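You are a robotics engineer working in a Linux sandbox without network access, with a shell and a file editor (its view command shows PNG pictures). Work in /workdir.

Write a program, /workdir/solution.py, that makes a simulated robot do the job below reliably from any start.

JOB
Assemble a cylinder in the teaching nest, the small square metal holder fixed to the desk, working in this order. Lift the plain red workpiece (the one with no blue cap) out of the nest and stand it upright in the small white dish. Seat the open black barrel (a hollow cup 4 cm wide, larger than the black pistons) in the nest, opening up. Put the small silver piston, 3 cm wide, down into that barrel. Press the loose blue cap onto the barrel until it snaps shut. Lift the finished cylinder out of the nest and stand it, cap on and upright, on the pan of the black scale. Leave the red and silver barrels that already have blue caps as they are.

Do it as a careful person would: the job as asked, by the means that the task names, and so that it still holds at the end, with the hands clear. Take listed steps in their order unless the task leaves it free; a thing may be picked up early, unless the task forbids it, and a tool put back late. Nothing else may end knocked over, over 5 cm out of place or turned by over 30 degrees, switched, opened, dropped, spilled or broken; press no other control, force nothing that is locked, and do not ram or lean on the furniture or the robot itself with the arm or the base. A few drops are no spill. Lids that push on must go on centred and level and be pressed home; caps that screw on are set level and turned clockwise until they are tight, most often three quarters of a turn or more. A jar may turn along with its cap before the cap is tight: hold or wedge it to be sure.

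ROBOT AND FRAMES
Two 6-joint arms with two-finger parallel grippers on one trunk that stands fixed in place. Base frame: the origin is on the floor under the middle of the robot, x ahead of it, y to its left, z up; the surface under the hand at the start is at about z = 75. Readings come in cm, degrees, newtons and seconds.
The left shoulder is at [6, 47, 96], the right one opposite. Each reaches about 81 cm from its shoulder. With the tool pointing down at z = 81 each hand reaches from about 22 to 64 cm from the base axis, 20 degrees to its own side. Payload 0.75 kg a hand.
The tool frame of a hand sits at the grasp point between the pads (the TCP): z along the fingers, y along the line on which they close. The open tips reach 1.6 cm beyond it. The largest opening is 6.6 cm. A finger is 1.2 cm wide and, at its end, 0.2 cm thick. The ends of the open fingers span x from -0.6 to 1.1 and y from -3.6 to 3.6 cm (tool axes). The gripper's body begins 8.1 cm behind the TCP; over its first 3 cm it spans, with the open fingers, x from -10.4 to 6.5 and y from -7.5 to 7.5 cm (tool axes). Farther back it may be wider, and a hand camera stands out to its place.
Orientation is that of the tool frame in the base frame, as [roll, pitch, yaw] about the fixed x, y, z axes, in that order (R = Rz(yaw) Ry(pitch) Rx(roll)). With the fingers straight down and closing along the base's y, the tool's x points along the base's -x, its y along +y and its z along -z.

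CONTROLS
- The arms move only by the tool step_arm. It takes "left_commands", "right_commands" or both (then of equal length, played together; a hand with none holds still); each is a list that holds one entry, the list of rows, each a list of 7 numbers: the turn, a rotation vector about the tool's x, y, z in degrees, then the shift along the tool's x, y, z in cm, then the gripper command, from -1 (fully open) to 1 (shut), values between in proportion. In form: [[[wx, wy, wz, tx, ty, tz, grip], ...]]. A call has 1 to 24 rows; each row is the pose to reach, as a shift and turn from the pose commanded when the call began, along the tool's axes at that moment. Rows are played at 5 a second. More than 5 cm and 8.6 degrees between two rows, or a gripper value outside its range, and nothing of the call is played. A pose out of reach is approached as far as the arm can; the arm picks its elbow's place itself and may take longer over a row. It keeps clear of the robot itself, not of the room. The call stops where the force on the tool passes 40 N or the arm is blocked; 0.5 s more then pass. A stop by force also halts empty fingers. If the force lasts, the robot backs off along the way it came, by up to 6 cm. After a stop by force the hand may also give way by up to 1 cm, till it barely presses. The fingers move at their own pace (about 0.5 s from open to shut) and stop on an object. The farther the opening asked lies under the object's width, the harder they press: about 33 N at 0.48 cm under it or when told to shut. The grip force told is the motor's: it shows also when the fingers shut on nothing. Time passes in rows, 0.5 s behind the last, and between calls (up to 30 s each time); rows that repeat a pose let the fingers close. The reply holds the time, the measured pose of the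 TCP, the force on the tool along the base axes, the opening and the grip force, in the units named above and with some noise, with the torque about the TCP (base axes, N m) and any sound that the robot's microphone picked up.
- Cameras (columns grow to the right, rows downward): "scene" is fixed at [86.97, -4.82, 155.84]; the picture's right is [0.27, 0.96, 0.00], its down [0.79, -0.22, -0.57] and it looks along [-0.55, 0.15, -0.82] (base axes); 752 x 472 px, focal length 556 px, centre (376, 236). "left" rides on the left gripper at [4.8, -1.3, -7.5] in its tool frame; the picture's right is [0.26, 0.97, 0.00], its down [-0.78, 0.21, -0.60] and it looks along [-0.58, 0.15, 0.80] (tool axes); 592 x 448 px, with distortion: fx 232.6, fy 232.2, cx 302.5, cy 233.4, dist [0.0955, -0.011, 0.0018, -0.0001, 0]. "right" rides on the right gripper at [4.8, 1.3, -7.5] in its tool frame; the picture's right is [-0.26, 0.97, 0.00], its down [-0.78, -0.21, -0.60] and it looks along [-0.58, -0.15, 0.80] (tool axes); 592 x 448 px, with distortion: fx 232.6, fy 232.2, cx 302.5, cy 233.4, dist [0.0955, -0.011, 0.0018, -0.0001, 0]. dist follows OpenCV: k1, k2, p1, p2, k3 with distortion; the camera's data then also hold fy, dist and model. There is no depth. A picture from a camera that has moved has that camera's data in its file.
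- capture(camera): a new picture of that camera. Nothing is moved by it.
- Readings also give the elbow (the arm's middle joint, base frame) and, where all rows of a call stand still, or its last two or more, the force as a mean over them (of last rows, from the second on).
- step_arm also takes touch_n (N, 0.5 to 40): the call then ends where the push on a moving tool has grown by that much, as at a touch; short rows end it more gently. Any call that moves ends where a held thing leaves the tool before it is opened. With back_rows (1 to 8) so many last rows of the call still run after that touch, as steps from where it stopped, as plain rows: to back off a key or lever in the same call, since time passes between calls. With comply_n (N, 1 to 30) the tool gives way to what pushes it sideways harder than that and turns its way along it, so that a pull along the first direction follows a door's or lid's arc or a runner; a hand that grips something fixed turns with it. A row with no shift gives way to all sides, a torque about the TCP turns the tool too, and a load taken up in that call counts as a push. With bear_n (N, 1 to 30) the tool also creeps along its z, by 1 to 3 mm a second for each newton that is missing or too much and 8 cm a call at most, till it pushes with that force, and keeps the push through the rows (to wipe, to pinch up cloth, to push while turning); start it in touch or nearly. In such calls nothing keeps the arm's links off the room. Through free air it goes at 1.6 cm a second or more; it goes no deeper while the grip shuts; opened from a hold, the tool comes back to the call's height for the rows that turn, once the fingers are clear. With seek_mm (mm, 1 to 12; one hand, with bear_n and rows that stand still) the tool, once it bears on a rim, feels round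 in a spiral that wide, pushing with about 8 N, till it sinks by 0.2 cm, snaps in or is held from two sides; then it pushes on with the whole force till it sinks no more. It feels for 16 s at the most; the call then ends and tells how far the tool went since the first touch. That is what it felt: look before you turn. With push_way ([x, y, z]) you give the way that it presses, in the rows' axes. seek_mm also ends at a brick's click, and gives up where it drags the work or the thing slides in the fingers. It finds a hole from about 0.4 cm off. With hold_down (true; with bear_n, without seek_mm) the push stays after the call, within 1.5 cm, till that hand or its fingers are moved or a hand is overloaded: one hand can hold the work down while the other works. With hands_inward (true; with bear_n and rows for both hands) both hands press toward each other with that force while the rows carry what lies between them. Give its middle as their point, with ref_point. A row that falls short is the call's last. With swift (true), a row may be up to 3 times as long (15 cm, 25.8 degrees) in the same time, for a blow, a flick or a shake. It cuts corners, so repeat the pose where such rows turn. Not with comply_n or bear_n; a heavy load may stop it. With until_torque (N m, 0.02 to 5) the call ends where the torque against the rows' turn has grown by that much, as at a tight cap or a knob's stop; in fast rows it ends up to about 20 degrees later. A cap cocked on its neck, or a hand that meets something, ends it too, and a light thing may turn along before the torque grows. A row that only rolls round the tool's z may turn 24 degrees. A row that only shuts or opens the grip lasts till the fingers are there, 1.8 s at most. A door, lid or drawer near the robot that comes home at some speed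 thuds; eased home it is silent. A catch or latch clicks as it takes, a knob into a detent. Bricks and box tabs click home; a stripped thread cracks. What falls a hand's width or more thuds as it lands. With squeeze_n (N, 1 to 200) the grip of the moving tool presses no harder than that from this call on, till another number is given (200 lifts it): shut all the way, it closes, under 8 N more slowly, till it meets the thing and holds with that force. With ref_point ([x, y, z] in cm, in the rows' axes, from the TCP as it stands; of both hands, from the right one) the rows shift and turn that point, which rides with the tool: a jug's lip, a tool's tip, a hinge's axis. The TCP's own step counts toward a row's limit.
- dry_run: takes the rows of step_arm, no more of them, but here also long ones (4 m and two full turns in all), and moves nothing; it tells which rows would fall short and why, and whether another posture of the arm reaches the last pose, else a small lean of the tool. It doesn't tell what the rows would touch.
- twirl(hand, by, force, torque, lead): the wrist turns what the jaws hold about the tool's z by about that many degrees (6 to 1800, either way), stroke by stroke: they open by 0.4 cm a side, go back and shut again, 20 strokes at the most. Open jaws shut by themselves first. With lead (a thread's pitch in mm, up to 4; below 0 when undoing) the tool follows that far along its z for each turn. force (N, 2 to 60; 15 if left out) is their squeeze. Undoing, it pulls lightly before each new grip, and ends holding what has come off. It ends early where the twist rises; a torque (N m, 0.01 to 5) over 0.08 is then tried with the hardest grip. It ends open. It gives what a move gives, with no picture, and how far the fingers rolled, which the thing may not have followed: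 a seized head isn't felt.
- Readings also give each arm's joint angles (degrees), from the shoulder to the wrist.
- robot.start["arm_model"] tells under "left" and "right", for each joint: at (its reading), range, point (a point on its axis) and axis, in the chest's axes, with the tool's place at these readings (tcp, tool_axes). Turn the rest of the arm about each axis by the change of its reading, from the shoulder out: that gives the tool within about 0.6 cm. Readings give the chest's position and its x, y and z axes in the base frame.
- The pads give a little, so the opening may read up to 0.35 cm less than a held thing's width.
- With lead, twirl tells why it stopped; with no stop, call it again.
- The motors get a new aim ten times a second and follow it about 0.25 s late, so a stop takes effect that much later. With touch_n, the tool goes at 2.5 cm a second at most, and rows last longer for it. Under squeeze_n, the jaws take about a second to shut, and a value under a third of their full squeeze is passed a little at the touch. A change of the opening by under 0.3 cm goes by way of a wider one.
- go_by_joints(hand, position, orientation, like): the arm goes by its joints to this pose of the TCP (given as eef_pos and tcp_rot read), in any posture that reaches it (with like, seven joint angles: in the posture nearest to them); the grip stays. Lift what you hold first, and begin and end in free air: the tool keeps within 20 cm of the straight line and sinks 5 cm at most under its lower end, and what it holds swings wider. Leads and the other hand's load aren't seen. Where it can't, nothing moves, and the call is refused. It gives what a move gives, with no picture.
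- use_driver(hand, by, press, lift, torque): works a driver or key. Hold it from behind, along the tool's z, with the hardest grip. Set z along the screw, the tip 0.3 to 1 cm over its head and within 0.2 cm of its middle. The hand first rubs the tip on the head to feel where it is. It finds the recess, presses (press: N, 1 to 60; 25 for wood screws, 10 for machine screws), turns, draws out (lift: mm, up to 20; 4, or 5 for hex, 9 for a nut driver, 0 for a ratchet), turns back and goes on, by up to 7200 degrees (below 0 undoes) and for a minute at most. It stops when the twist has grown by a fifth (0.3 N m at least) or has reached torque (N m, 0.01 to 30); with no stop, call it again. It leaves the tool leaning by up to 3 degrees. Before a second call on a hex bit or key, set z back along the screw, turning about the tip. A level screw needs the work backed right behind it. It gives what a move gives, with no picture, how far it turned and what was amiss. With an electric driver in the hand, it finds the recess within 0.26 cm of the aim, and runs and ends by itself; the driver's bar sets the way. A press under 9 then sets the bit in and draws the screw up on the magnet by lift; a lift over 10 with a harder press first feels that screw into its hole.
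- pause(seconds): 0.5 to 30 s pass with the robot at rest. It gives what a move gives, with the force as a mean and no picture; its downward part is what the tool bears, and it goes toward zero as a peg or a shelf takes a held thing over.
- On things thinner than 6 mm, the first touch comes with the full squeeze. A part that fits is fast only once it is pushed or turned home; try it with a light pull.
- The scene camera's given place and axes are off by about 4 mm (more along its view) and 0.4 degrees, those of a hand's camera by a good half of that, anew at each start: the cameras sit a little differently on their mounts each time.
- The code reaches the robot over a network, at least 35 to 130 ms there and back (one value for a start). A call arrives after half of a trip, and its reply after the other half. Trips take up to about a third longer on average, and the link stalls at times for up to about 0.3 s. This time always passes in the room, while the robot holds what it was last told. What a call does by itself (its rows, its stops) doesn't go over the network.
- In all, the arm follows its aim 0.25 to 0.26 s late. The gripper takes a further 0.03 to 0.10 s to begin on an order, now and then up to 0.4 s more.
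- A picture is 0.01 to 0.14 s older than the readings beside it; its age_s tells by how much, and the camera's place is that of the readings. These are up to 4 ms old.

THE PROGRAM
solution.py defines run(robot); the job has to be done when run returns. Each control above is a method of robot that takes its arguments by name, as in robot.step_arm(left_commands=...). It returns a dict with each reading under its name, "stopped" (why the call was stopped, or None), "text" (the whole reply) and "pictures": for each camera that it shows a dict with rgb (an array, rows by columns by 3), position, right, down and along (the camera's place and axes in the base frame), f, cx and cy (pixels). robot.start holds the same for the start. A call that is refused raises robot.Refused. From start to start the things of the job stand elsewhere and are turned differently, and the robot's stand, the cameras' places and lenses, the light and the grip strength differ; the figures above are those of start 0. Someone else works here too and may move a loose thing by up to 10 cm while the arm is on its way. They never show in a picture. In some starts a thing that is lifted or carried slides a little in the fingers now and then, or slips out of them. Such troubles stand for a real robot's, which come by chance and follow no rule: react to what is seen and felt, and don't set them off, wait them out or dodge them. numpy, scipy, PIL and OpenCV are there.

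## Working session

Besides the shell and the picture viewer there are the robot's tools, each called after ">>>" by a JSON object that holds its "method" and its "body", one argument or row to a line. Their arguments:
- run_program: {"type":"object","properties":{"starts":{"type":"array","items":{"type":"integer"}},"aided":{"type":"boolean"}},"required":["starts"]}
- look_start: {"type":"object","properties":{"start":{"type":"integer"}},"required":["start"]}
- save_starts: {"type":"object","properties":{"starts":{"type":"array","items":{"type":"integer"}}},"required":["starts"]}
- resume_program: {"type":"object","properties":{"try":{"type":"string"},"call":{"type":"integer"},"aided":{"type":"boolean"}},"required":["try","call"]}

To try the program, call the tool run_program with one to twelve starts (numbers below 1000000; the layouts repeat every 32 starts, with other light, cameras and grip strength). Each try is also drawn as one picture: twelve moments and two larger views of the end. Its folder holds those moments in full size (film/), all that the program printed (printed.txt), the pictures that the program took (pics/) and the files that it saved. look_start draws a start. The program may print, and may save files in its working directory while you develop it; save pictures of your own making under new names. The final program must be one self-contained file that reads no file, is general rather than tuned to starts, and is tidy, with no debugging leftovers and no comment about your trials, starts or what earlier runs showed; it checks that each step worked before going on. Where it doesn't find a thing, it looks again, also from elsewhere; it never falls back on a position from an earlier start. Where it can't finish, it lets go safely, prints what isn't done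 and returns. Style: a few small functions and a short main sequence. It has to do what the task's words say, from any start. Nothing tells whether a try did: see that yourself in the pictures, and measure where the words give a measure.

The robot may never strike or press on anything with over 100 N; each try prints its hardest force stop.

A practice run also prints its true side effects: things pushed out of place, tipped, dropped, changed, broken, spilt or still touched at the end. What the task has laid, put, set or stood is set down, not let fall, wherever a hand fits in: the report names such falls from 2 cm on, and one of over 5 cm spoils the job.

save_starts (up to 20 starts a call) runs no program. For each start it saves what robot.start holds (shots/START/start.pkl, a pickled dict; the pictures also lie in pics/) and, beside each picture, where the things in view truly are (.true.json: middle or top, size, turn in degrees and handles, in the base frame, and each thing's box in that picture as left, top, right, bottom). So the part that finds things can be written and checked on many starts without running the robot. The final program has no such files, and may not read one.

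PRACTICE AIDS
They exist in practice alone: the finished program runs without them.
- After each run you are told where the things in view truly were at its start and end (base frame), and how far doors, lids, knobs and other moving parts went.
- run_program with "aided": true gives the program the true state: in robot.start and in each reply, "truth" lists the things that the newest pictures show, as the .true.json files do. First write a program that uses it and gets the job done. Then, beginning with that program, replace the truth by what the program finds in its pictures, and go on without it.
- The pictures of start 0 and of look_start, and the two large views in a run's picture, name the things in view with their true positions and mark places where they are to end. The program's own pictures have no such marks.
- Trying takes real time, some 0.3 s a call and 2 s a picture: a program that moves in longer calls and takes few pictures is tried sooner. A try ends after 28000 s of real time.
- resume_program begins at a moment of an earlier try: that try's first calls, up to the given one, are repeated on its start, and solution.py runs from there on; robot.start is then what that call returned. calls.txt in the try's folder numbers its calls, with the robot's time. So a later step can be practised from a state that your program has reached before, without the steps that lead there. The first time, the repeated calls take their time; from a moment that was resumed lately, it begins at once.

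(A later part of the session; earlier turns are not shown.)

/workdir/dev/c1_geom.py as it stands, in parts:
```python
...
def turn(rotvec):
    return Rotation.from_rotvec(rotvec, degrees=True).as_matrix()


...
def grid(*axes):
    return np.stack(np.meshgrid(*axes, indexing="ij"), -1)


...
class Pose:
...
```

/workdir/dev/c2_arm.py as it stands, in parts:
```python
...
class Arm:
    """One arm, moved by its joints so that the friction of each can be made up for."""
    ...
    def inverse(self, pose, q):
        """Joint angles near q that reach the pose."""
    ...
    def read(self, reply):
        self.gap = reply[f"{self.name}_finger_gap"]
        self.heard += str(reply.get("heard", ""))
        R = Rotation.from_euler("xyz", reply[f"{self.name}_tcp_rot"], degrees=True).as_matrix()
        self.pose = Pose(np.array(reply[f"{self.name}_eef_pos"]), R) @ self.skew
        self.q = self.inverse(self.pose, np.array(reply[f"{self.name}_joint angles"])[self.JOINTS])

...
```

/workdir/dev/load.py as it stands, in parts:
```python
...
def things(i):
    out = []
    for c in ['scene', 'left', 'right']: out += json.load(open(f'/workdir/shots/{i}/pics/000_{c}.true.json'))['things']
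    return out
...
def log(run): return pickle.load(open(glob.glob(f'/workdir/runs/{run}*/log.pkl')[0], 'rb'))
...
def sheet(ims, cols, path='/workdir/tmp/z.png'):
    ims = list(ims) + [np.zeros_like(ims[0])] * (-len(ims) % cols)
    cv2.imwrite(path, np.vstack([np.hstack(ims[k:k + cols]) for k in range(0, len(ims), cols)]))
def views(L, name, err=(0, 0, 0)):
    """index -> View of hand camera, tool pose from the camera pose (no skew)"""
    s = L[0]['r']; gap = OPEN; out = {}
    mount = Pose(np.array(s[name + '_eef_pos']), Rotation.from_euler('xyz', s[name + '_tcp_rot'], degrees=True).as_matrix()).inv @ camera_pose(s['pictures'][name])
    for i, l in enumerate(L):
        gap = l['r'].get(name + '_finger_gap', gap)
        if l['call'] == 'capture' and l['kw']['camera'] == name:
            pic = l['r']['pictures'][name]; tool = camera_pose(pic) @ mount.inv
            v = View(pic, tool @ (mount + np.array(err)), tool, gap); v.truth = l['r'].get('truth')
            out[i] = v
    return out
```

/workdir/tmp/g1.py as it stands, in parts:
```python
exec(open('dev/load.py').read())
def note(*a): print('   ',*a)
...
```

>>> {"method": "run_program", "body": {
  "starts": [0],
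  "aided": true
}}

```text
start 0: the program ran to its end; ended at 1023 s after 537 calls; force stops 0; side effects: none; picture: runs/007_start0/film.png
truly, at the start (base frame, cm): red workpiece middle [48.5, 3.5, 80.0], turned -90.0 degrees; white weighing dish top [38.7, 11.0, 75.2], turned -53.0 degrees; black cylinder barrel middle [59.0, -11.1, 76.2], turned -79.0 degrees; teaching nest on the desk top [48.5, 3.5, 78.8], turned -90.0 degrees; silver piston middle [59.7, 1.5, 76.4], turned -90.0 degrees; black cylinder barrel top [59.0, -11.1, 75.3], turned -79.0 degrees; parts scale pan top [58.8, 23.0, 76.8], turned -90.0 degrees; white weighing dish middle [38.7, 11.0, 75.6], turned -53.0 degrees; parts scale tare button middle [48.4, 17.5, 76.9], slid to -0.0 (shut 0.0, open 0.2); blue barrel cap middle [50.0, -14.0, 77.8], turned -90.0 degrees; blue barrel cap middle [50.0, -6.0, 77.8], turned -90.0 degrees; marker pen middle [54.0, 10.0, 75.9], turned -2.0 degrees; red cylinder barrel middle [50.0, -14.0, 76.2], turned -90.0 degrees; silver cylinder barrel middle [50.0, -6.0, 76.2], turned -90.0 degrees; parts scale middle [57.0, 23.0, 75.9], turned -90.0 degrees; grey workpiece pallet middle [54.5, -30.0, 75.6], turned -90.0 degrees
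truly, at the end (base frame, cm): red workpiece middle [38.9, 10.6, 76.6], turned -125.0 degrees; white weighing dish top [38.8, 10.9, 75.2], turned -53.0 degrees; black cylinder barrel middle [57.1, 21.3, 78.0], turned -53.0 degrees; teaching nest on the desk top [48.5, 3.5, 78.8], turned -90.0 degrees; black cylinder barrel top [57.1, 21.3, 77.1], turned -53.0 degrees; parts scale pan top [58.8, 23.0, 76.8], turned -90.0 degrees; parts scale tare button middle [48.4, 17.5, 76.9], slid to -0.0 (shut 0.0, open 0.2); grey workpiece pallet middle [54.5, -30.0, 75.6], turned -90.0 degrees; blue barrel cap middle [57.1, 21.3, 79.6], turned -51.0 degrees; blue barrel cap middle [50.0, -14.0, 77.8], turned -90.0 degrees; cross screwdriver middle [48.5, -54.0, 76.5], turned -87.0 degrees; white weighing dish middle [38.8, 10.9, 75.6], turned -53.0 degrees; parts scale middle [57.0, 23.0, 75.9], turned -90.0 degrees; red cylinder barrel middle [50.0, -14.0, 76.2], turned -90.0 degrees; blue barrel cap middle [50.1, -6.1, 77.8], turned -91.0 degrees; marker pen middle [54.0, 10.0, 75.9], turned -2.0 degrees
truly, parts that move: parts scale tare button slides from 0 (shut) to 2 (open) mm: -0 at the start, -0 to -0 on the way, -0 at the end; feed key slides from 0 (shut) to 2 (open) mm: -0 at the start, -0 to -0 on the way, -0 at the end; swing key slides from 0 (shut) to 2 (open) mm: -0 at the start, -0 to -0 on the way, -0 at the end; test key slides from 0 (shut) to 2 (open) mm: -0 at the start, -0 to -0 on the way, -0 at the end
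Trying again: the white dish is not at [38.1 12.  74.5]
Not yet: the red workpiece is not at [38.5 10.  75.6]
Trying again: the nest is not at [48.2  2.6 75. ]
Not yet: the black barrel is not at [48.   2.6 78.8]
Trying again: the nest is not at [48.2  2.6 75. ]
Not yet: the black barrel is not at [48.   2.6 78.8]
Trying again: the nest is not at [48.2  2.6 75. ]
Not yet: the black barrel is not at [48.   2.6 78.8]
Trying again: the silver piston does not go into the barrel
Not yet: the piston is not in the barrel
The cylinder is assembled and stands on the scale.
```

```bash
cd /workdir && grep -v " held \| sight " runs/007_start0/notes.txt | cut -c1-170 | head -130
```

```text
[11] plan red workpiece left [(0.7, 22, [46.0, 46.0, 67.0, -0.0, 45.0, -0.0]), (1.0, 22, [54.0, 33.0, 101.0, -25.0, 30.0, 55.0])]
[14] left calibrate [ 0.13  0.24 -0.41] 0.74
[14] left measure red workpiece [48.41  3.55 78.81] [2.34 1.51] 0.78 0.82
[16] left follow red workpiece [48.79  3.71 78.91] [-0.75 -0.03] 0.77 skew [-2.55 -0.52  1.01]
[19] left follow red workpiece [48.66  3.8  78.87] [ 0.27 -0.07] 0.81 skew [-2.03 -0.02  0.8 ]
[21] left follow red workpiece [48.72  3.83 78.89] [-0.13 -0.01] 0.85 skew [-2.16 -0.26  0.86]
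[21] grasp [-0.09 -0.08 -0.03] [1.03 0.13 2.93]
[27] left measure white dish [38.79 11.62 74.6 ] [-4.04  2.55] 0.55 0.7
[29] left follow white dish [38.11 12.09 74.89] [-1.35 -0.79] 0.39 skew [-3.17  4.46  1.13]
[30] left measure white dish [38.52 11.85 73.97] [-4.03  5.97] 0.45 0.49
[34] lower 0.7 [ 0.23 -0.2   0.06]
[37] TROUBLE the white dish is not at [38.1 12.  74.5]
[37] plan red workpiece left [(0.0, 4, [47.0, 37.0, 91.0, 5.0, 45.0, -4.0])]
[39] left calibrate [ 0.13  0.25 -0.4 ] 0.84
[39] left measure red workpiece [38.54 10.04 75.6 ] [0. 0.] 0 0
[39] NOT YET the red workpiece is not at [38.5 10.  75.6]
[44] plan red workpiece left [(1.0, 22, [45.0, 45.0, 71.0, 6.0, 38.0, -5.0]), (0.9, 22, [41.0, 33.0, 103.0, 38.0, 30.0, -68.0])]
[47] left calibrate [ 0.13  0.25 -0.4 ] 0.84
[47] left measure red workpiece [48.62  3.88 78.83] [ 2.72 -4.1 ] 0.83 0.79
[49] left follow red workpiece [48.89  3.19 78.95] [-0.18  0.08] 0.81 skew [-2.3  -0.38  0.91]
[51] left follow red workpiece [48.92  3.28 79.01] [-0.02  0.1 ] 0.85 skew [-2.23 -0.2   0.88]
[57] left follow red workpiece [48.88  3.37 78.89] [-0.22 -0.05] 0.83 skew [-2.28 -0.11  0.89]
[57] grasp [ 0.08 -0.09  0.18] [1.23 0.02 3.08]
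[63] left measure white dish [39.34 10.94 75.16] [-0.59  2.49] 0.74 0.67
[65] left follow white dish [39.29 11.32 75.18] [0.16 0.35] 0.62 skew [-2.04  2.56  0.73]
[70] left follow white dish [39.32 11.42 75.27] [-0.67 -0.85] 0.62 skew [-2.25  2.87  0.81]
[76] lower 0.7 [ 0.22 -0.26 -0.11]
[79] plan red workpiece left [(0.0, 4, [46.0, 37.0, 90.0, 2.0, 47.0, -2.0])]
[81] left calibrate [ 0.13  0.25 -0.4 ] 0.84
[81] left measure red workpiece [38.74 10.82 75.31] [ 2.01 -1.01] 0.79 0.92
[81] inspect red workpiece [-0.22 -0.66 -0.3 ]
[85] plan black barrel right [(1.7, 34, [40.0, 52.0, 67.0, -33.0, 37.0, 59.0]), (1.5, 34, [50.0, 49.0, 67.0, 0.0, 30.0, -0.0])]
[88] right calibrate [ 0.22  0.1  -0.39] 0.98
[88] right measure black barrel [ 59.22 -12.    74.54] [2.61 0.08] 0.79 0.77
[90] right follow black barrel [ 59.47 -11.79  74.66] [-0.59 -0.14] 0.74 skew [ 0.07 -2.61 -0.05]
[92] right follow black barrel [ 59.41 -11.82  74.65] [ 0.38 -0.38] 0.67 skew [ 0.16 -2.01 -0.11]
[100] right follow black barrel [ 59.46 -11.85  74.7 ] [ 0.37 -0.35] 0.64 skew [ 0.49 -2.37 -0.33]
[100] grasp [0.04 0.02 0.07] [ 1.5  -0.01  2.78]
[106] right measure nest [48.46  2.71 74.63] [-1.21  0.5 ] 0.42 0.64
[110] lower 0.7 [0.27 0.1  0.05]
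[113] TROUBLE the nest is not at [48.2  2.6 75. ]
[113] plan black barrel left [(0.8, 22, [46.0, 47.0, 67.0, 4.0, 45.0, -3.0])]
[120] left calibrate [ 0.13  0.25 -0.4 ] 0.84
[120] left measure black barrel [48.    2.62 78.8 ] [0. 0.] 0 0
[120] NOT YET the black barrel is not at [48.   2.6 78.8]
[125] plan black barrel right [(1.4, 34, [30.0, 51.0, 68.0, 19.0, 32.0, -32.0]), (1.4, 34, [49.0, 50.0, 64.0, 2.0, 35.0, -1.0])]
[128] right measure black barrel [ 59.45 -11.02  74.69] [ 0.48 -1.65] 0.88 0.74
[130] right follow black barrel [ 59.47 -11.32  74.67] [ 0.09 -0.04] 0.89 skew [ 2.03 -1.8  -1.32]
[132] right follow black barrel [ 59.49 -11.3   74.73] [-0.02 -0.18] 0.82 skew [ 2.11 -1.82 -1.37]
[134] right follow black barrel [ 59.45 -11.3   74.74] [0.45 0.17] 0.79 skew [ 2.2  -1.67 -1.43]
[134] grasp [ 0.03 -0.11 -0.11] [1.32 0.1  2.7 ]
[140] right measure nest [48.53  2.5  74.33] [-0.47  0.77] 0.43 0.65
[146] lower 0.7 [0.19 0.08 0.06]
[149] TROUBLE the nest is not at [48.2  2.6 75. ]
[149] plan black barrel left [(0.8, 22, [46.0, 47.0, 67.0, 4.0, 45.0, -3.0])]
[156] left calibrate [ 0.13  0.25 -0.4 ] 0.84
[156] left measure black barrel [48.    2.62 78.8 ] [0. 0.] 0 0
[156] NOT YET the black barrel is not at [48.   2.6 78.8]
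[161] plan black barrel right [(1.4, 34, [30.0, 52.0, 67.0, 23.0, 33.0, -34.0]), (1.4, 34, [49.0, 49.0, 64.0, 5.0, 34.0, -4.0])]
[164] right measure black barrel [ 59.74 -11.26  74.71] [-0.24  0.28] 0.85 0.72
[166] right follow black barrel [ 59.66 -11.22  74.72] [-0.25 -0.12] 0.86 skew [ 2.08 -2.14 -1.36]
[169] right follow black barrel [ 59.61 -11.25  74.68] [-0.01 -0.25] 0.84 skew [ 2.   -1.89 -1.3 ]
[177] right follow black barrel [ 59.6  -11.28  74.77] [0.47 0.09] 0.78 skew [ 2.13 -1.69 -1.38]
[177] grasp [-0.1   0.02 -0.19] [ 1.27 -0.08  2.62]
[183] right measure nest [48.25  2.32 74.96] [-1.7  -0.66] 0.42 0.67
[187] lower 0.7 [0.33 0.18 0.02]
[190] TROUBLE the nest is not at [48.2  2.6 75. ]
[190] plan black barrel left [(0.8, 22, [46.0, 47.0, 67.0, 4.0, 45.0, -3.0])]
[197] left calibrate [ 0.13  0.25 -0.4 ] 0.84
[197] left measure black barrel [48.    2.62 78.8 ] [0. 0.] 0 0
[197] NOT YET the black barrel is not at [48.   2.6 78.8]
[202] plan black barrel right [(1.4, 34, [30.0, 52.0, 66.0, 22.0, 34.0, -34.0]), (1.4, 34, [49.0, 49.0, 64.0, 5.0, 34.0, -4.0])]
[205] right measure black barrel [ 60.06 -11.11  74.74] [-0.62 -0.02] 0.9 0.73
[207] right follow black barrel [ 59.96 -11.13  74.76] [0.16 0.1 ] 0.84 skew [ 1.99 -1.66 -1.29]
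[209] right follow black barrel [ 59.97 -11.04  74.8 ] [-0.13 -0.47] 0.87 skew [ 2.03 -1.83 -1.33]
[212] right follow black barrel [ 59.88 -11.16  74.77] [0.55 0.35] 0.72 skew [ 2.22 -1.4  -1.43]
[212] grasp [ 0.09  0.01 -0.  ] [1.5  0.07 2.7 ]
[218] right measure nest [48.46  2.5  74.34] [-0.51  0.89] 0.45 0.62
[220] right follow nest [48.21  2.62 74.48] [0.8 1. ] 0.43 skew [ 1.55 -2.38 -1.01]
[221] right measure nest [49.25  3.03 74.15] [-0.65  1.  ] 0.54 0.71
[223] right follow nest [49.11  3.13 74.41] [-1.49 -0.04] 0.58 skew [ 0.6  -2.72 -0.38]
[225] lower 0.7 [0.14 0.26 0.34]
[228] plan black barrel left [(0.8, 22, [45.0, 47.0, 66.0, 4.0, 44.0, -3.0])]
[235] left calibrate [ 0.13  0.25 -0.4 ] 0.84
[235] left measure black barrel [48.63  4.2  78.82] [ 0.08 -0.64] 0.64 0.67
[235] inspect black barrel [-0.05  0.98  0.62]
[240] plan silver piston left [(16.2, 52, [36.0, 61.0, 59.0, 60.0, 20.0, -71.0]), (3.4, 52, [35.0, 42.0, 86.0, 75.0, 34.0, -100.0])]
[243] left calibrate [ 0.13  0.25 -0.4 ] 0.84
[243] left measure silver piston [60.67  2.47 75.84] [-1.5   1.59] 0.86 0.82
[245] left follow silver piston [60.55  2.57 75.79] [-0.03  0.13] 0.88 skew [-1.69  1.7   0.17]
[249] left follow silver piston [60.6   2.6  75.82] [-0.16  0.06] 0.93 skew [-1.72  1.82  0.21]
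[252] left follow silver piston [60.62  2.63 75.8 ] [-0.02 -0.11] 0.71 skew [-1.66  1.96  0.13]
[252] grasp [ 0.02 -0.17  0.16] [1.82 0.09 2.09]
[258] left measure black barrel [49.29  4.51 79.2 ] [ 0.24 -0.74] 0.63 0.74
[260] left follow black barrel [49.31  4.29 79.27] [-0.4   0.32] 0.7 skew [-1.64  1.11  0.12]
[263] left follow black barrel [49.24  4.43 79.25] [0.24 0.19] 0.66 skew [-1.46  1.51 -0.13]
[270] offer [0.03 0.01 0.45]
[271] lower 0.7 [ 0.22 -0.11 -0.06]
[274] left follow black barrel [49.37  4.3  79.28] [0.1  0.11] 0.67 skew [-1.63  1.64  0.09]
[280] offer [-0.01  0.    0.48]
[281] lower 0.7 [ 0.24 -0.16 -0.1 ]
[290] left follow black barrel [49.43  4.19 79.29] [-0.16  0.  ] 0.66 skew [-1.7   1.72  0.19]
[298] offer [-0.03  0.1   0.37]
[299] lower 0.7 [ 0.15 -0.08 -0.05]
[302] left follow black barrel [49.48  4.13 79.24] [ 0.22 -0.03] 0.69 skew [-1.61  1.76  0.07]
[310] offer [-0.08 -0.01  0.4 ]
[311] lower 0.7 [ 0.24 -0.2  -0.04]
[315] left follow black barrel [49.67  4.03 79.26] [-0.26 -0.56] 0.7 skew [-1.73  1.68  0.23]
[323] offer [ 0.04 -0.07  0.48]
[324] lower 0.7 [ 0.15 -0.1  -0.06]
[328] left follow black barrel [49.58  3.96 79.27] [ 0.04 -0.06] 0.74 skew [-1.5   1.2  -0.06]
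[336] offer [-0.02  0.01  0.47]
[337] lower 0.7 [ 0.13 -0.22 -0.09]
[340] left follow black barrel [49.62  3.88 79.27] [0.03 0.06] 0.7 skew [-1.51  1.14 -0.04]
[346] offer [-0.02  0.02  0.41]
[347] lower 0.7 [ 0.06 -0.1  -0.09]
[350] left follow black barrel [49.61  3.76 79.29] [-0.1   0.14] 0.71 skew [-1.54  1.19 -0.01]
[352] offer [-0.01 -0.05  0.48]
[353] lower 0.7 [ 0.14 -0.15 -0.1 ]
[358] left follow black barrel [49.6   3.74 79.26] [0.08 0.03] 0.7 skew [-1.51  1.35 -0.06]
[361] lower 0.7 [ 0.27 -0.37  0.02]
[364] TROUBLE the silver piston does not go into the barrel
[364] plan black barrel left [(0.8, 22, [45.0, 46.0, 68.0, 3.0, 43.0, -2.0])]
[366] left calibrate [ 0.13  0.25 -0.4 ] 0.84
[366] left measure black barrel [48.72  3.37 78.78] [ 2.1  -0.16] 0.74 0.69
[366] inspect black barrel [0.34 0.21 0.05]
[367] left calibrate [ 0.13  0.25 -0.4 ] 0.84
[367] piston light 0.08
[367] NOT YET the piston is not in the barrel
[372] plan silver piston right [(29.3, 52, [41.0, 61.0, 58.0, -2.0, 10.0, 2.0]), (3.4, 52, [58.0, 49.0, 71.0, -61.0, 34.0, 84.0])]
```

```bash
cd /workdir && grep -v " held \| sight \|calibrate" runs/007_start0/notes.txt | cut -c1-150 | tail -n +118; grep " held " runs/007_start0/notes.txt | cut -c1-100 | sed -n '1,6p;22,32p'; cat > tmp/h1.py <<'E'
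exec(open('dev/load.py').read())
L=log(sys.argv[1]); ims=[]
for i in map(int,sys.argv[2:]):
    pic=list(L[i]['r']['pictures'].values())[0]
    ims.append(cv2.resize(pic['rgb'][:,:,::-1],(444,336),interpolation=cv2.INTER_AREA)); cv2.putText(ims[-1],str(i),(5,20),0,.7,(0,0,255),2)
sheet(ims,4)
E
python3 tmp/h1.py 007 27 29 63 106 140 221 258 263
```

```text
[372] plan silver piston right [(29.3, 52, [41.0, 61.0, 58.0, -2.0, 10.0, 2.0]), (3.4, 52, [58.0, 49.0, 71.0, -61.0, 34.0, 84.0])]
[375] right measure silver piston [60.52  0.53 74.82] [ 1.15 -1.51] 0.86 0.85
[377] right follow silver piston [60.54  0.51 74.89] [ 0.2 -0.3] 0.93 skew [ 0.86 -1.59 -1.24]
[379] right follow silver piston [60.61  0.49 74.92] [-0.07  0.  ] 0.91 skew [ 1.09 -1.55 -1.52]
[388] right follow silver piston [60.61  0.48 74.89] [-0.09 -0.07] 0.85 skew [ 1.06 -1.49 -1.48]
[396] grasp [0.11 0.05 0.58] [2.14 0.02 2.36]
[403] right measure black barrel [49.74  1.9  78.58] [-0.11  0.62] 0.67 0.63
[408] right follow black barrel [49.6   2.09 78.59] [1.1  1.04] 0.52 skew [ 0.67 -1.49 -1.  ]
[411] right follow black barrel [49.77  2.3  78.57] [-1.31 -0.64] 0.65 skew [ 0.27 -2.86 -0.52]
[419] offer [-0.   -0.14  0.26]
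[420] lower 0.7 [ 0.07 -0.03 -0.  ]
[425] right follow black barrel [49.62  2.23 78.59] [-0.04 -0.24] 0.65 skew [ 0.4  -1.42 -0.64]
[433] offer [-0.04  0.    0.45]
[434] lower 0.7 [-0.04  0.11 -0.54]
[435] lower 1.5 [-0.04  0.06 -1.49]
[438] plan black barrel left [(0.8, 22, [45.0, 47.0, 66.0, 5.0, 46.0, -4.0])]
[445] left measure black barrel [48.88  3.42 78.86] [-0.17 -0.42] 0.65 0.66
[445] inspect black barrel [0.17 0.23 0.06]
[446] piston light 0.38
[451] plan loose blue cap right [(2.7, 34, [29.0, 58.0, 57.0, 1.0, 32.0, -0.0]), (2.1, 34, [49.0, 49.0, 61.0, 1.0, 37.0, -0.0])]
[454] right measure loose blue cap [ 65.11 -14.42  74.62] [ 1.51 -0.06] 0.82 0.94
[456] right follow loose blue cap [ 65.23 -14.39  74.65] [-0.04  0.13] 0.87 skew [ 1.18 -2.6  -1.23]
[458] right follow loose blue cap [ 65.19 -14.4   74.64] [-0.11 -0.1 ] 0.89 skew [ 1.07 -2.63 -1.16]
[461] right follow loose blue cap [ 65.22 -14.42  74.67] [-0.08  0.  ] 0.87 skew [ 1.1  -2.48 -1.18]
[461] grasp [ 0.01 -0.04 -0.01] [0.93 0.04 2.05]
[467] right measure black barrel [48.93  2.71 78.36] [ 0.79 -1.33] 0.65 0.67
[469] right follow black barrel [48.98  2.49 78.42] [-0.29  2.21] 0.62 skew [ 2.31 -1.93 -1.93]
[474] right follow black barrel [48.89  2.7  78.49] [-0.14  0.32] 0.62 skew [ 0.91 -3.42 -1.06]
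[477] offer [ 0.   -0.01  0.47]
[478] lower 0.7 [ 0.18  0.17 -0.1 ]
[479] press 6 [ 0.18  0.15 -0.11] 
[480] press 12 [ 0.14  0.08 -0.15] 
[481] press 20 [ 0.04 -0.12 -0.2 ] 
[484] right follow black barrel [48.84  2.73 78.46] [0.04 0.4 ] 0.61 skew [ 0.64 -3.58 -0.9 ]
[492] offer [ 0.07 -0.06  0.61]
[493] lower 0.7 [0.19 0.14 0.23]
[496] plan finished cylinder left [(0.8, 22, [45.0, 47.0, 66.0, 4.0, 46.0, -3.0])]
[503] left measure finished cylinder [48.86  3.5  79.03] [-0.08  0.53] 0.81 0.83
[503] inspect finished cylinder [0.16 0.44 0.22]
[509] plan finished cylinder left [(0.8, 22, [46.0, 47.0, 66.0, 4.0, 45.0, -4.0]), (0.5, 22, [25.0, 40.0, 83.0, 6.0, 35.0, -5.0])]
[512] left measure finished cylinder [48.8   3.65 78.93] [0.09 0.09] 0.82 0.83
[514] left follow finished cylinder [48.81  3.63 78.95] [-0.26 -0.44] 0.78 skew [-2.86  0.04  0.57]
[517] left follow finished cylinder [48.78  3.65 78.94] [-0.06 -0.04] 0.8 skew [-2.41 -0.1   0.39]
[519] left follow finished cylinder [48.78  3.7  78.98] [-0.09  0.01] 0.8 skew [-2.34 -0.09  0.36]
[519] grasp [ 0.05 -0.18  0.13] [1.25 0.08 3.02]
[528] lower 0.7 [ 0.39 -0.16 -0.02]
[531] plan finished cylinder left [(0.3, 10, [25.0, 47.0, 67.0, 3.0, 56.0, -2.0])]
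[533] left measure finished cylinder [57.21 21.42 76.99] [-0.12  0.35] 0.7 0.97
[533] inspect finished cylinder [ 0.3  -0.52 -0.02]
[25] left held [ 1.13 -0.    3.06] [-0.37 -0.   -0.93] 0.89 3.84
[27] left held [ 1.14 -0.01  3.06] [-0.37 -0.   -0.93] 0.9 3.84
[29] left held [ 1.14 -0.01  3.06] [-0.37 -0.   -0.93] 0.91 3.84
[30] left held [ 1.14 -0.01  3.05] [-0.37 -0.   -0.93] 0.91 3.84
[61] left held [ 1.2  -0.    3.14] [-0.37 -0.   -0.93] 0.84 3.84
[63] left held [ 1.2  -0.01  3.14] [-0.37 -0.   -0.93] 0.94 3.84
[260] left held [ 1.82 -0.01  2.04] [-0.79 -0.   -0.62] 0.84 0.63
[263] left held [ 1.82 -0.01  2.06] [-0.79 -0.   -0.61] 0.88 0.63
[274] left held [ 1.81 -0.    2.06] [-0.79 -0.01 -0.61] 0.88 0.63
[290] left held [ 1.81 -0.    2.05] [-0.79 -0.   -0.62] 0.87 0.63
[302] left held [ 1.81 -0.01  2.06] [-0.79 -0.   -0.62] 0.88 0.63
[315] left held [ 1.81 -0.01  2.05] [-0.79 -0.   -0.62] 0.87 0.63
[328] left held [ 1.81 -0.01  2.06] [-0.78 -0.   -0.62] 0.89 0.63
[340] left held [ 1.81 -0.    2.05] [-0.78 -0.01 -0.62] 0.88 0.63
[350] left held [ 1.8  -0.01  2.08] [-0.78  0.   -0.62] 0.88 0.63
[358] left held [ 1.8  -0.01  2.07] [-0.78 -0.   -0.62] 0.88 0.63
[400] right held [2.07 0.   2.36] [-0.79 -0.   -0.61] 0.9 0.63
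```

View /workdir/tmp/z.png

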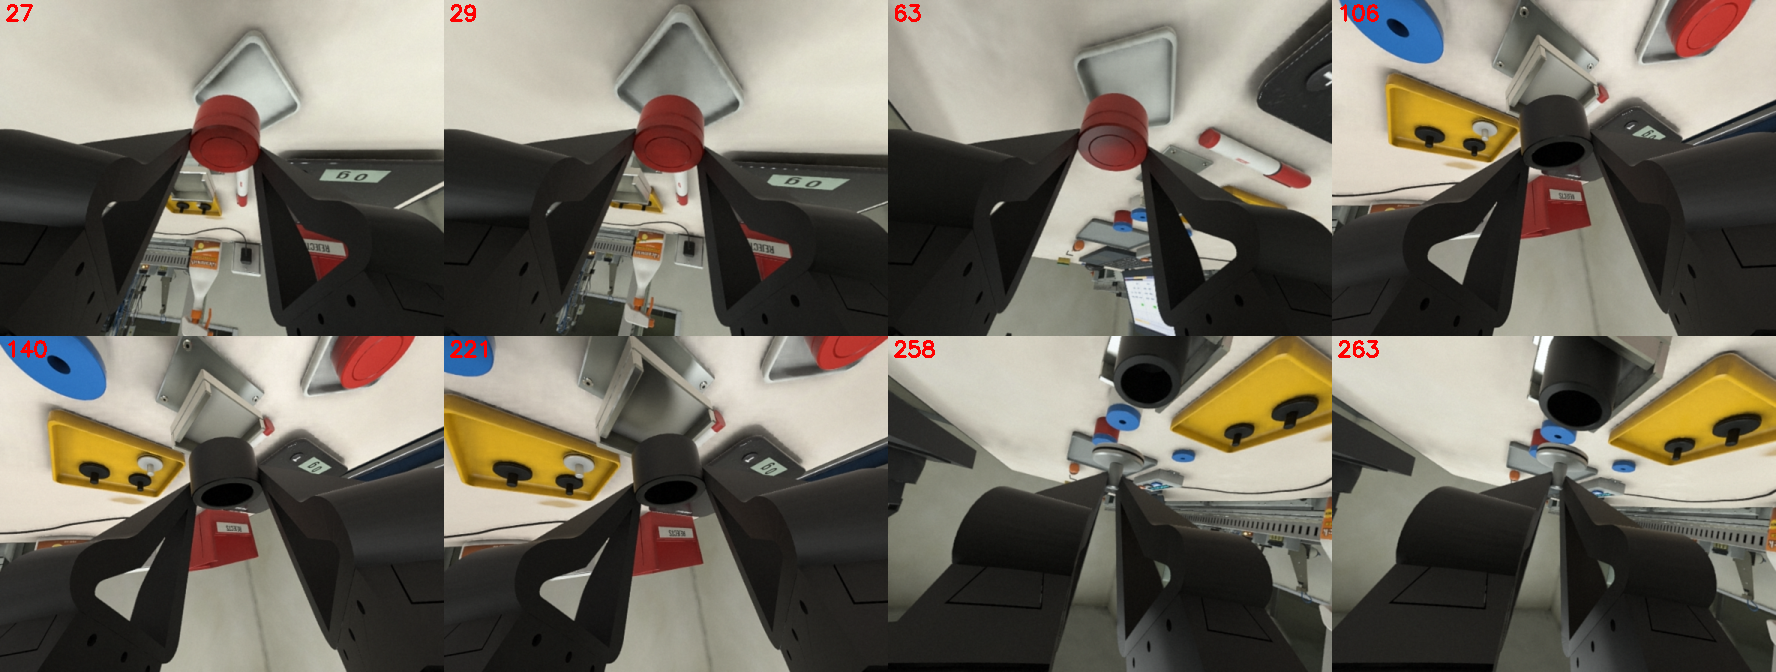

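```bash
cd /workdir && cat > tmp/h2.py <<'E'
exec(open('dev/load.py').read())
L=log(sys.argv[1])
def ids(a):
    for x in a:
        if '-' in x: lo,hi=x.split('-'); yield from range(int(lo),int(hi)+1)
        else: yield int(x)
for i in ids(sys.argv[2:]):
    r=L[i]['r']; tr=[t for t in r.get('truth',[]) if 'centre' in t and t['name'] in('silver piston','black cylinder barrel','blue barrel cap') and t['centre'][2]>79]
    h=[k[:-9] for k in L[i]['kw'] if k.endswith('_commands')]
    print(i,L[i]['call'],[(t['name'][:5],t['centre'],t['tilt']) for t in tr],r.get(h[0]+'_eef_pos') if h else '',r.get('heard',''))
E
python3 tmp/h2.py 007 263 270-271 274 280-281 298-299 310-311 346-347 350 352-353 411 419-420 425 433-436 446 474 477-484 492-495
```

```text
263 capture [('black', [48.3, 3.7, 80.0], 0), ('silve', [48.2, 3.5, 84.6], 1)]  
270 step_arm [('black', [48.3, 3.7, 80.0], 0), ('silve', [48.3, 3.5, 82.8], 1)] [49.19, 4.96, 84.9] 
271 step_arm [('black', [48.4, 3.6, 80.0], 0), ('silve', [48.5, 3.4, 82.3], 0)] [49.37, 4.86, 84.38] 
274 capture [('black', [48.3, 3.7, 80.0], 0), ('silve', [48.4, 3.7, 84.5], 1)]  
280 step_arm [('black', [48.3, 3.7, 80.0], 0), ('silve', [48.4, 3.4, 82.8], 1)] [49.26, 4.81, 84.95] 
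281 step_arm [('black', [48.4, 3.6, 80.0], 0), ('silve', [48.6, 3.2, 82.3], 0)] [49.48, 4.68, 84.37] 
298 step_arm [('black', [48.4, 3.6, 80.0], 0), ('silve', [48.3, 3.5, 82.7], 1)] [49.25, 4.88, 84.86] 
299 step_arm [('black', [48.5, 3.4, 80.0], 0), ('silve', [48.5, 3.3, 82.3], 0)] [49.41, 4.74, 84.43] 
310 step_arm [('black', [48.5, 3.4, 80.0], 0), ('silve', [48.5, 3.1, 82.7], 1)] [49.35, 4.49, 84.83] 
311 step_arm [('black', [48.6, 3.3, 80.1], 0), ('silve', [48.7, 2.9, 82.3], 1)] [49.65, 4.32, 84.39] 
346 step_arm [('black', [48.6, 3.2, 80.0], 0), ('silve', [48.6, 3.2, 82.8], 1)] [49.46, 4.63, 84.87] 
347 step_arm [('black', [48.6, 3.1, 80.0], 0), ('silve', [48.6, 3.1, 82.3], 1)] [49.53, 4.52, 84.37] 
350 capture [('black', [48.6, 3.1, 80.0], 0), ('silve', [48.6, 3.0, 84.4], 2)]  
352 step_arm [('black', [48.6, 3.1, 80.0], 0), ('silve', [48.7, 2.6, 82.9], 1)] [49.53, 4.02, 84.96] 
353 step_arm [('black', [48.6, 3.1, 80.0], 0), ('silve', [48.8, 2.5, 82.3], 0)] [49.67, 3.93, 84.38] 
411 capture [('black', [48.6, 3.1, 80.0], 0), ('silve', [48.7, 3.1, 84.4], 3)]  
419 step_arm [('black', [48.6, 3.1, 80.0], 0), ('silve', [48.6, 3.0, 82.4], 2)] [49.02, 1.89, 84.41] 
420 step_arm [('black', [48.6, 3.1, 80.0], 0), ('silve', [48.6, 3.1, 82.1], 2)] [49.08, 1.96, 84.14] 
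425 capture [('black', [48.6, 3.1, 80.0], 0), ('silve', [48.6, 3.1, 84.3], 2)]  
433 step_arm [('black', [48.6, 3.1, 80.0], 0), ('silve', [48.6, 3.1, 82.6], 1)] [49.0, 1.98, 84.63] 
434 step_arm [('black', [48.6, 3.2, 80.0], 0), ('silve', [48.6, 3.2, 81.6], 1)] [49.0, 2.07, 83.64] 
435 step_arm [('black', [48.5, 3.2, 80.0], 0), ('silve', [48.5, 3.2, 80.6], 1)] [49.0, 2.03, 82.69] 
436 step_arm [('black', [48.5, 3.2, 80.0], 0), ('silve', [48.5, 3.1, 80.6], 1)] [49.0, 2.02, 82.7] 
446 capture [('black', [48.5, 3.2, 80.0], 0), ('silve', [48.5, 3.2, 80.2], 0)]  
474 capture [('black', [48.5, 3.2, 80.0], 0), ('silve', [48.5, 3.2, 80.2], 0), ('blue ', [48.5, 3.3, 84.0], 1)]  
477 step_arm [('black', [48.5, 3.2, 80.0], 0), ('silve', [48.5, 3.2, 80.2], 0), ('blue ', [48.5, 3.2, 82.3], 1)] [48.61, 2.43, 83.69] 
478 step_arm [('black', [48.6, 3.4, 80.0], 0), ('silve', [48.6, 3.4, 80.2], 0), ('blue ', [48.6, 3.4, 81.7], 1)] [48.77, 2.59, 83.11] 
479 step_arm [('black', [48.6, 3.4, 80.0], 0), ('silve', [48.6, 3.4, 80.2], 0), ('blue ', [48.6, 3.4, 81.7], 1)] [48.77, 2.57, 83.1] 
480 step_arm [('black', [48.6, 3.4, 80.0], 0), ('silve', [48.6, 3.3, 80.1], 0), ('blue ', [48.6, 3.3, 81.7], 1)] [48.73, 2.51, 83.06] 
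481 step_arm [('black', [48.5, 3.2, 80.0], 0), ('silve', [48.5, 3.2, 80.1], 0), ('blue ', [48.5, 3.1, 81.7], 1)] [48.62, 2.31, 83.01] 
482 step_arm [('black', [48.5, 3.2, 80.0], 0), ('silve', [48.5, 3.2, 80.2], 0), ('blue ', [48.4, 3.3, 84.0], 2)] [48.55, 2.49, 85.37] 
483 step_arm [('black', [48.5, 3.2, 80.0], 0), ('silve', [48.5, 3.2, 80.2], 0), ('blue ', [48.5, 3.2, 84.0], 2)] [48.58, 2.44, 85.3] 
484 capture [('black', [48.5, 3.2, 80.0], 0), ('silve', [48.5, 3.2, 80.2], 0), ('blue ', [48.5, 3.2, 84.0], 2)]  
492 step_arm [('black', [48.5, 3.1, 80.0], 0), ('silve', [48.5, 3.1, 80.2], 0), ('blue ', [48.6, 3.2, 82.1], 2)] [48.71, 2.46, 83.78] 
493 step_arm [('black', [48.6, 3.3, 80.3], 1), ('silve', [48.7, 3.4, 80.4], 1), ('blue ', [48.7, 3.4, 81.8], 1)] [48.81, 2.64, 83.39] snap
494 step_arm [('black', [48.6, 3.3, 80.3], 1), ('silve', [48.7, 3.4, 80.4], 1), ('blue ', [48.7, 3.4, 81.8], 1)] [48.8, 2.64, 83.42] 
495 step_arm [('black', [48.5, 3.4, 80.0], 0), ('silve', [48.5, 3.4, 80.2], 0), ('blue ', [48.5, 3.4, 81.6], 0)] [48.79, 2.72, 83.48] 
```

```bash
cd /workdir && cat >> dev/load.py <<'E'
class _Fake: Refused = KeyError
def joints(L, name):
    """call index -> (commanded joints per row, joints before, joints after, pose after)"""
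    r = _Fake(); r.start = L[0]['r']; arm = Arm(r, name); out = {}; cmd = None
    for i, l in enumerate(L[1:], 1):
        q0 = arm.q.copy()
        if l['call'] == 'go_by_joints' and l['kw']['hand'] == name:
            cmd = Pose(np.array(l['kw']['position']), Rotation.from_euler('xyz', l['kw']['orientation'], degrees=True).as_matrix()); arm.read(l['r'])
        elif l['call'] == 'step_arm' and name + '_commands' in l['kw']:
            poses = [cmd @ Pose(np.array(x[3:6]), turn(x[:3])) for x in l['kw'][name + '_commands'][0]]; cmd = poses[-1]
            arm.read(l['r']); qs = []; q = arm.q
            for p in poses[::-1]: q = arm.inverse(p, q); qs.append(q)
            out[i] = (np.array(qs[::-1]), q0, arm.q.copy(), arm.pose)
    return out, arm
E
cat > tmp/h3.py <<'E'
exec(open('dev/load.py').read())
L=log(sys.argv[1]); J,arm=joints(L,sys.argv[2])
np.set_printoptions(formatter={'float':lambda x:'%5.2f'%x})
for i in J:
    if int(sys.argv[3])<=i<=int(sys.argv[4]):
        qs,q0,q1,p=J[i]
        print(i,len(qs),'moved',q1-q0,'lead',qs[-2]-q1,'rest',qs[-1]-q1,'F',np.array(L[i]['r'][sys.argv[2]+'_ft_force']).round())
E
python3 tmp/h3.py 007 right 468 495;  python3 tmp/h3.py 007 left 262 281
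```

```text
468 9 moved [-0.92  4.90 -5.92  2.82 -0.00 -2.57] lead [-0.22 -0.21 -1.30  0.18  0.06 -0.21] rest [-0.16 -1.40 -0.56  0.05 -0.08 -0.11] F [ 3.00  4.00  0.00]
470 7 moved [ 0.54  2.47 -2.49 -2.72  1.66  1.70] lead [ 0.19 -0.56 -0.80 -0.17  0.00  0.31] rest [ 0.09 -1.75 -0.15 -0.04 -0.30  0.20] F [ 6.00  5.00  0.00]
471 6 moved [ 0.07 -0.18  1.20  0.05 -0.83  0.26] lead [ 0.21 -2.77 -0.70 -0.27  0.22  0.22] rest [ 0.06 -1.68 -1.20 -0.12  0.39  0.02] F [ 8.00 10.00 -2.00]
472 6 moved [ 0.08 -0.13  0.05  0.10 -0.21 -0.53] lead [ 0.18 -2.74 -1.75 -0.46  0.76  0.70] rest [ 0.01 -1.60 -1.40 -0.26  0.71  0.57] F [ 7.00  9.00 -3.00]
473 6 moved [ 0.03 -0.05 -0.70 -0.28  0.84  0.51] lead [-0.01 -2.55 -1.35 -0.33  0.22  0.26] rest [-0.02 -1.56 -0.85 -0.06  0.02  0.06] F [10.00 11.00 -2.00]
475 7 moved [ 0.15  1.23  0.64 -0.57 -1.88  0.43] lead [ 0.10 -0.41 -0.06 -0.15 -0.27  0.06] rest [-0.06 -1.56 -0.54  0.10 -0.14 -0.16] F [-8.00 -9.00 -3.00]
476 6 moved [-0.04  0.00 -0.00  0.26  0.00 -0.14] lead [-0.20 -1.32  0.15  0.10 -0.48 -0.23] rest [-0.05 -1.56 -0.43 -0.10 -0.25 -0.07] F [ 6.00  7.00 -0.00]
477 6 moved [-0.03 -0.03  0.38 -0.12 -0.35 -0.11] lead [-0.15 -1.44 -0.01 -0.18 -0.34 -0.11] rest [-0.03 -1.54 -0.70  0.00 -0.01  0.03] F [-12.00 -12.00 -3.00]
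478 9 moved [-0.02  0.69  0.05  0.05 -1.34 -0.08] lead [-0.02 -0.09  0.34  0.12 -0.40  0.09] rest [-0.02 -1.24 -0.34  0.01 -0.07  0.07] F [ 8.00  8.00  2.00]
479 6 moved [-0.03 -0.03  0.08  0.10 -0.05 -0.02] lead [ 0.01 -0.68 -0.19 -0.25  0.53  0.00] rest [ 0.01 -0.68 -0.19 -0.25  0.53  0.00] F [-4.00 -3.00  3.00]
480 6 moved [ 0.04 -0.08  0.20 -0.27 -0.02  0.16] lead [-0.07  0.23  0.27 -0.02  0.98 -0.19] rest [-0.07  0.23  0.27 -0.02  0.98 -0.19] F [16.00 17.00 11.00]
481 6 moved [ 0.04 -0.43  0.89 -0.42 -0.37  0.27] lead [-0.07  1.71  0.35  0.01  1.98 -0.31] rest [-0.07  1.71  0.35  0.01  1.98 -0.31] F [11.00 13.00 17.00]
482 11 moved [ 0.01 -1.40 -2.21  0.57  4.11 -0.10] lead [-0.13 -2.81 -1.26  0.07  0.22 -0.19] rest [-0.08 -1.66 -0.57 -0.09 -0.11 -0.09] F [ 6.00  7.00 -1.00]
483 6 moved [-0.00  0.01  0.12 -0.21 -0.13  0.07] lead [-0.24 -2.87 -0.01 -0.04 -0.32 -0.30] rest [-0.08 -1.70 -0.66  0.10 -0.02 -0.15] F [-9.00 -11.00 -4.00]
485 9 moved [ 0.17  3.52 -5.31 -0.81  4.68  0.70] lead [ 0.01 -0.23 -0.94  0.32  0.13 -0.27] rest [-0.14 -1.44 -0.29  0.42 -0.17 -0.47] F [-6.00 -7.00 -2.00]
486 6 moved [-0.09  0.49  0.39  0.47 -0.18 -0.40] lead [-0.22 -0.61 -0.03  0.20 -0.28 -0.26] rest [-0.07 -1.88 -0.57  0.15 -0.03 -0.19] F [-8.00 -10.00 -4.00]
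487 6 moved [-0.04 -0.08 -0.27  0.23  0.15 -0.10] lead [-0.05 -3.06 -0.61 -0.13  0.04 -0.10] rest [-0.03 -1.89 -0.31 -0.08 -0.17 -0.09] F [12.00 14.00 -1.00]
488 6 moved [-0.01 -0.06  0.23 -0.21  0.12  0.04] lead [ 0.10 -3.14 -0.01 -0.10 -0.53 -0.06] rest [-0.03 -1.89 -0.54  0.04 -0.33 -0.13] F [-6.00 -7.00 -4.00]
489 6 moved [ 0.27 -0.32  0.33 -0.38 -0.82  0.40] lead [-0.14 -2.92 -0.66  0.24  0.14 -0.44] rest [-0.29 -1.63 -0.87  0.39  0.42 -0.52] F [ 7.00  7.00 -2.00]
490 6 moved [-0.13  0.26 -1.05  0.69  1.09 -0.48] lead [-0.32 -0.60 -0.35 -0.14 -0.40 -0.12] rest [-0.23 -1.84  0.18 -0.20 -0.52 -0.07] F [-3.00 -2.00 -1.00]
491 6 moved [-0.21 -0.07  0.87 -0.33 -0.50  0.12] lead [-0.17 -3.02 -0.15  0.06 -0.15 -0.06] rest [-0.05 -1.81 -0.54  0.11 -0.10 -0.11] F [ 6.00  7.00 -4.00]
492 6 moved [-0.03 -0.25 -0.01  0.15 -0.04 -0.13] lead [ 0.10 -2.64 -0.91 -0.13 -0.09  0.03] rest [ 0.01 -1.57 -0.56 -0.06 -0.07  0.01] F [ 6.00  7.00 -0.00]
493 9 moved [ 0.08  0.41  0.16 -0.16 -1.18  0.34] lead [ 0.08  0.15  0.14 -0.06 -0.37 -0.32] rest [-0.03 -1.01 -0.24  0.06 -0.31 -0.36] F [-18.00 -21.00 -0.00]
494 3 moved [ 0.01  0.03 -0.15 -0.01  0.22  0.01] lead [-0.09 -1.74 -0.33  0.09 -0.31 -0.14] rest [-0.09 -1.74 -0.33  0.09 -0.31 -0.14] F [-8.00 -10.00 -4.00]
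495 3 moved [ 0.05 -0.04  0.03  0.04 -0.18 -0.08] lead [-0.13 -1.67 -0.50  0.05  0.09 -0.05] rest [-0.13 -1.67 -0.50  0.05  0.09 -0.05] F [13.00 16.00  0.00]
262 6 moved [ 0.02 -0.23  0.34 -0.17  0.43  0.09] lead [ 0.20 -2.62 -0.15 -0.07 -0.04  0.35] rest [ 0.03 -1.48 -0.41  0.34 -0.21 -0.09] F [ 0.00 -2.00 -2.00]
264 7 moved [-0.30  2.17 -0.11  3.68 -0.35 -4.11] lead [-0.11 -0.42  0.14  0.54 -0.06 -0.39] rest [ 0.08 -1.55 -0.06  0.12  0.05  0.11] F [-1.00  1.00  0.00]
265 6 moved [ 0.20  0.00  0.29  0.07 -0.09 -0.16] lead [ 0.06 -0.50 -0.02 -0.36  0.25  0.77] rest [-0.10 -1.54 -0.29 -0.02  0.18  0.37] F [ 4.00 -6.00 -2.00]
266 6 moved [-0.14 -0.02  0.09 -0.49  0.11  0.59] lead [-0.13 -0.47 -0.64 -0.06  0.28  0.48] rest [-0.00 -1.50 -0.40  0.38  0.13 -0.07] F [ 2.00 -3.00 -2.00]
267 6 moved [-0.05  0.16 -0.19 -0.36  0.32  0.28] lead [ 0.09 -0.50 -0.56  1.17  0.04 -0.89] rest [ 0.05 -1.65 -0.27  0.79 -0.14 -0.37] F [-3.00 -0.00 -2.00]
268 6 moved [ 0.05 -0.40  0.28  1.04 -0.28 -0.83] lead [ 0.12 -2.42 -0.39  0.43 -0.05 -0.28] rest [ 0.00 -1.27 -0.54 -0.10  0.07  0.35] F [ 5.00 -3.00 -1.00]
269 6 moved [-0.01  0.39 -0.20 -0.99  0.07  1.26] lead [ 0.06 -0.52 -0.63  0.36  0.12 -0.28] rest [ 0.01 -1.57 -0.34  0.74  0.03 -0.77] F [-5.00  5.00 -2.00]
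270 6 moved [ 0.02 -0.10 -0.05  0.51 -0.08 -0.93] lead [ 0.06 -2.52 -0.62  0.61  0.15 -0.33] rest [-0.01 -1.49 -0.32  0.38  0.11  0.01] F [ 2.00 -2.00 -3.00]
271 9 moved [-0.05  0.92 -0.26  1.82 -0.11 -1.80] lead [ 0.05 -0.01 -0.16  0.71 -0.13 -0.82] rest [ 0.05 -1.03 -0.06  0.48 -0.04 -0.52] F [-1.00 -0.00  0.00]
272 9 moved [-0.05 -2.47 -0.13 -4.35  0.74  5.17] lead [ 0.15 -2.98 -0.30 -0.32  0.08  0.65] rest [ 0.10 -1.95 -0.12 -0.09 -0.02  0.35] F [ 4.00 -4.00 -3.00]
273 6 moved [-0.02 -0.49  0.24 -0.51  0.02  0.43] lead [ 0.25 -2.75 -0.05 -0.10 -0.14  0.48] rest [ 0.12 -1.59 -0.36  0.27 -0.06  0.05] F [-0.00  0.00 -2.00]
275 7 moved [ 0.03  2.25 -0.48  2.75 -0.30 -2.93] lead [ 0.18 -0.42 -0.57  0.56 -0.22 -0.52] rest [ 0.15 -1.56 -0.27  0.19 -0.11 -0.09] F [ 4.00 -2.00 -2.00]
276 6 moved [ 0.10  0.12  0.22 -0.02 -0.22 -0.40] lead [ 0.22 -0.53 -0.21 -0.14 -0.06 -0.20] rest [ 0.05 -1.66 -0.47  0.20  0.08  0.27] F [ 4.00 -1.00 -2.00]
277 6 moved [ 0.07 -0.08  0.03  0.88 -0.08 -0.56] lead [ 0.07 -2.70 -0.78 -1.01  0.30  1.30] rest [-0.02 -1.61 -0.55 -0.70  0.20  0.91] F [ 7.00 -4.00 -2.00]
278 6 moved [-0.08  0.03 -0.09 -0.74  0.27  0.54] lead [-0.09 -1.00 -0.82 -0.62  0.15  1.06] rest [ 0.07 -1.63 -0.53 -0.11 -0.02  0.51] F [ 3.00 -2.00 -2.00]
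279 6 moved [ 0.02 -0.03 -0.18 -0.80 -0.00  0.91] lead [ 0.18 -1.94 -0.70  0.06 -0.18  0.31] rest [ 0.06 -1.60 -0.38  0.63 -0.04 -0.32] F [-5.00  2.00 -2.00]
280 6 moved [ 0.01 -0.00  0.02  0.37 -0.03 -0.48] lead [ 0.10 -0.88 -0.07  0.83 -0.19 -0.46] rest [ 0.05 -1.59 -0.37  0.41 -0.03  0.02] F [ 1.00 -1.00 -2.00]
281 9 moved [ 0.01  0.96 -0.01  2.90 -0.48 -2.99] lead [ 0.03 -0.04 -0.25 -0.01 -0.00  0.10] rest [ 0.04 -1.19 -0.33 -0.50  0.17  0.62] F [-1.00  0.00  1.00]
```

```bash
cd /workdir
cat > tmp/h4.py <<'E'
exec(open('dev/load.py').read())
import matplotlib; matplotlib.use('Agg'); import matplotlib.pyplot as plt
fig,ax=plt.subplots(2,3,figsize=(15,7)); ax=ax.ravel()
for run,name,mk in (('007','left','o'),('007','right','x'),('004','right','+')):
    L=log(run); J,arm=joints(L,name)
    for i,(qs,q0,q1,p) in J.items():
        if len(qs)<6 or np.abs(qs[-2]-qs[-4]).max()>1e-3 or np.abs(qs[-1]-qs[-2]).max()<1e-3 or p.p[2]<80: continue
        d=qs[-4]-qs[-6]; r=np.hypot(*(p.p-arm.shoulder)[:2])
        for j in range(6):
            if abs(d[j])>.15 and abs(q1[j]-q0[j])>.8: ax[j].plot(r,qs[-2][j]-q1[j],mk,color='r' if d[j]>0 else 'b',ms=4)
for j in range(6): ax[j].grid(); ax[j].set_title(str(j))
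plt.tight_layout(); plt.savefig('tmp/z.png',dpi=80)
print([t for t in things(0) if 'barrel' in t['name'] and 'top' in t][0])
E
python3 tmp/h4.py
```

```text
Traceback (most recent call last):
  File "/workdir/tmp/h4.py", line 2, in <module>
    import matplotlib; matplotlib.use('Agg'); import matplotlib.pyplot as plt
    ^^^^^^^^^^^^^^^^^
ModuleNotFoundError: No module named 'matplotlib'
```

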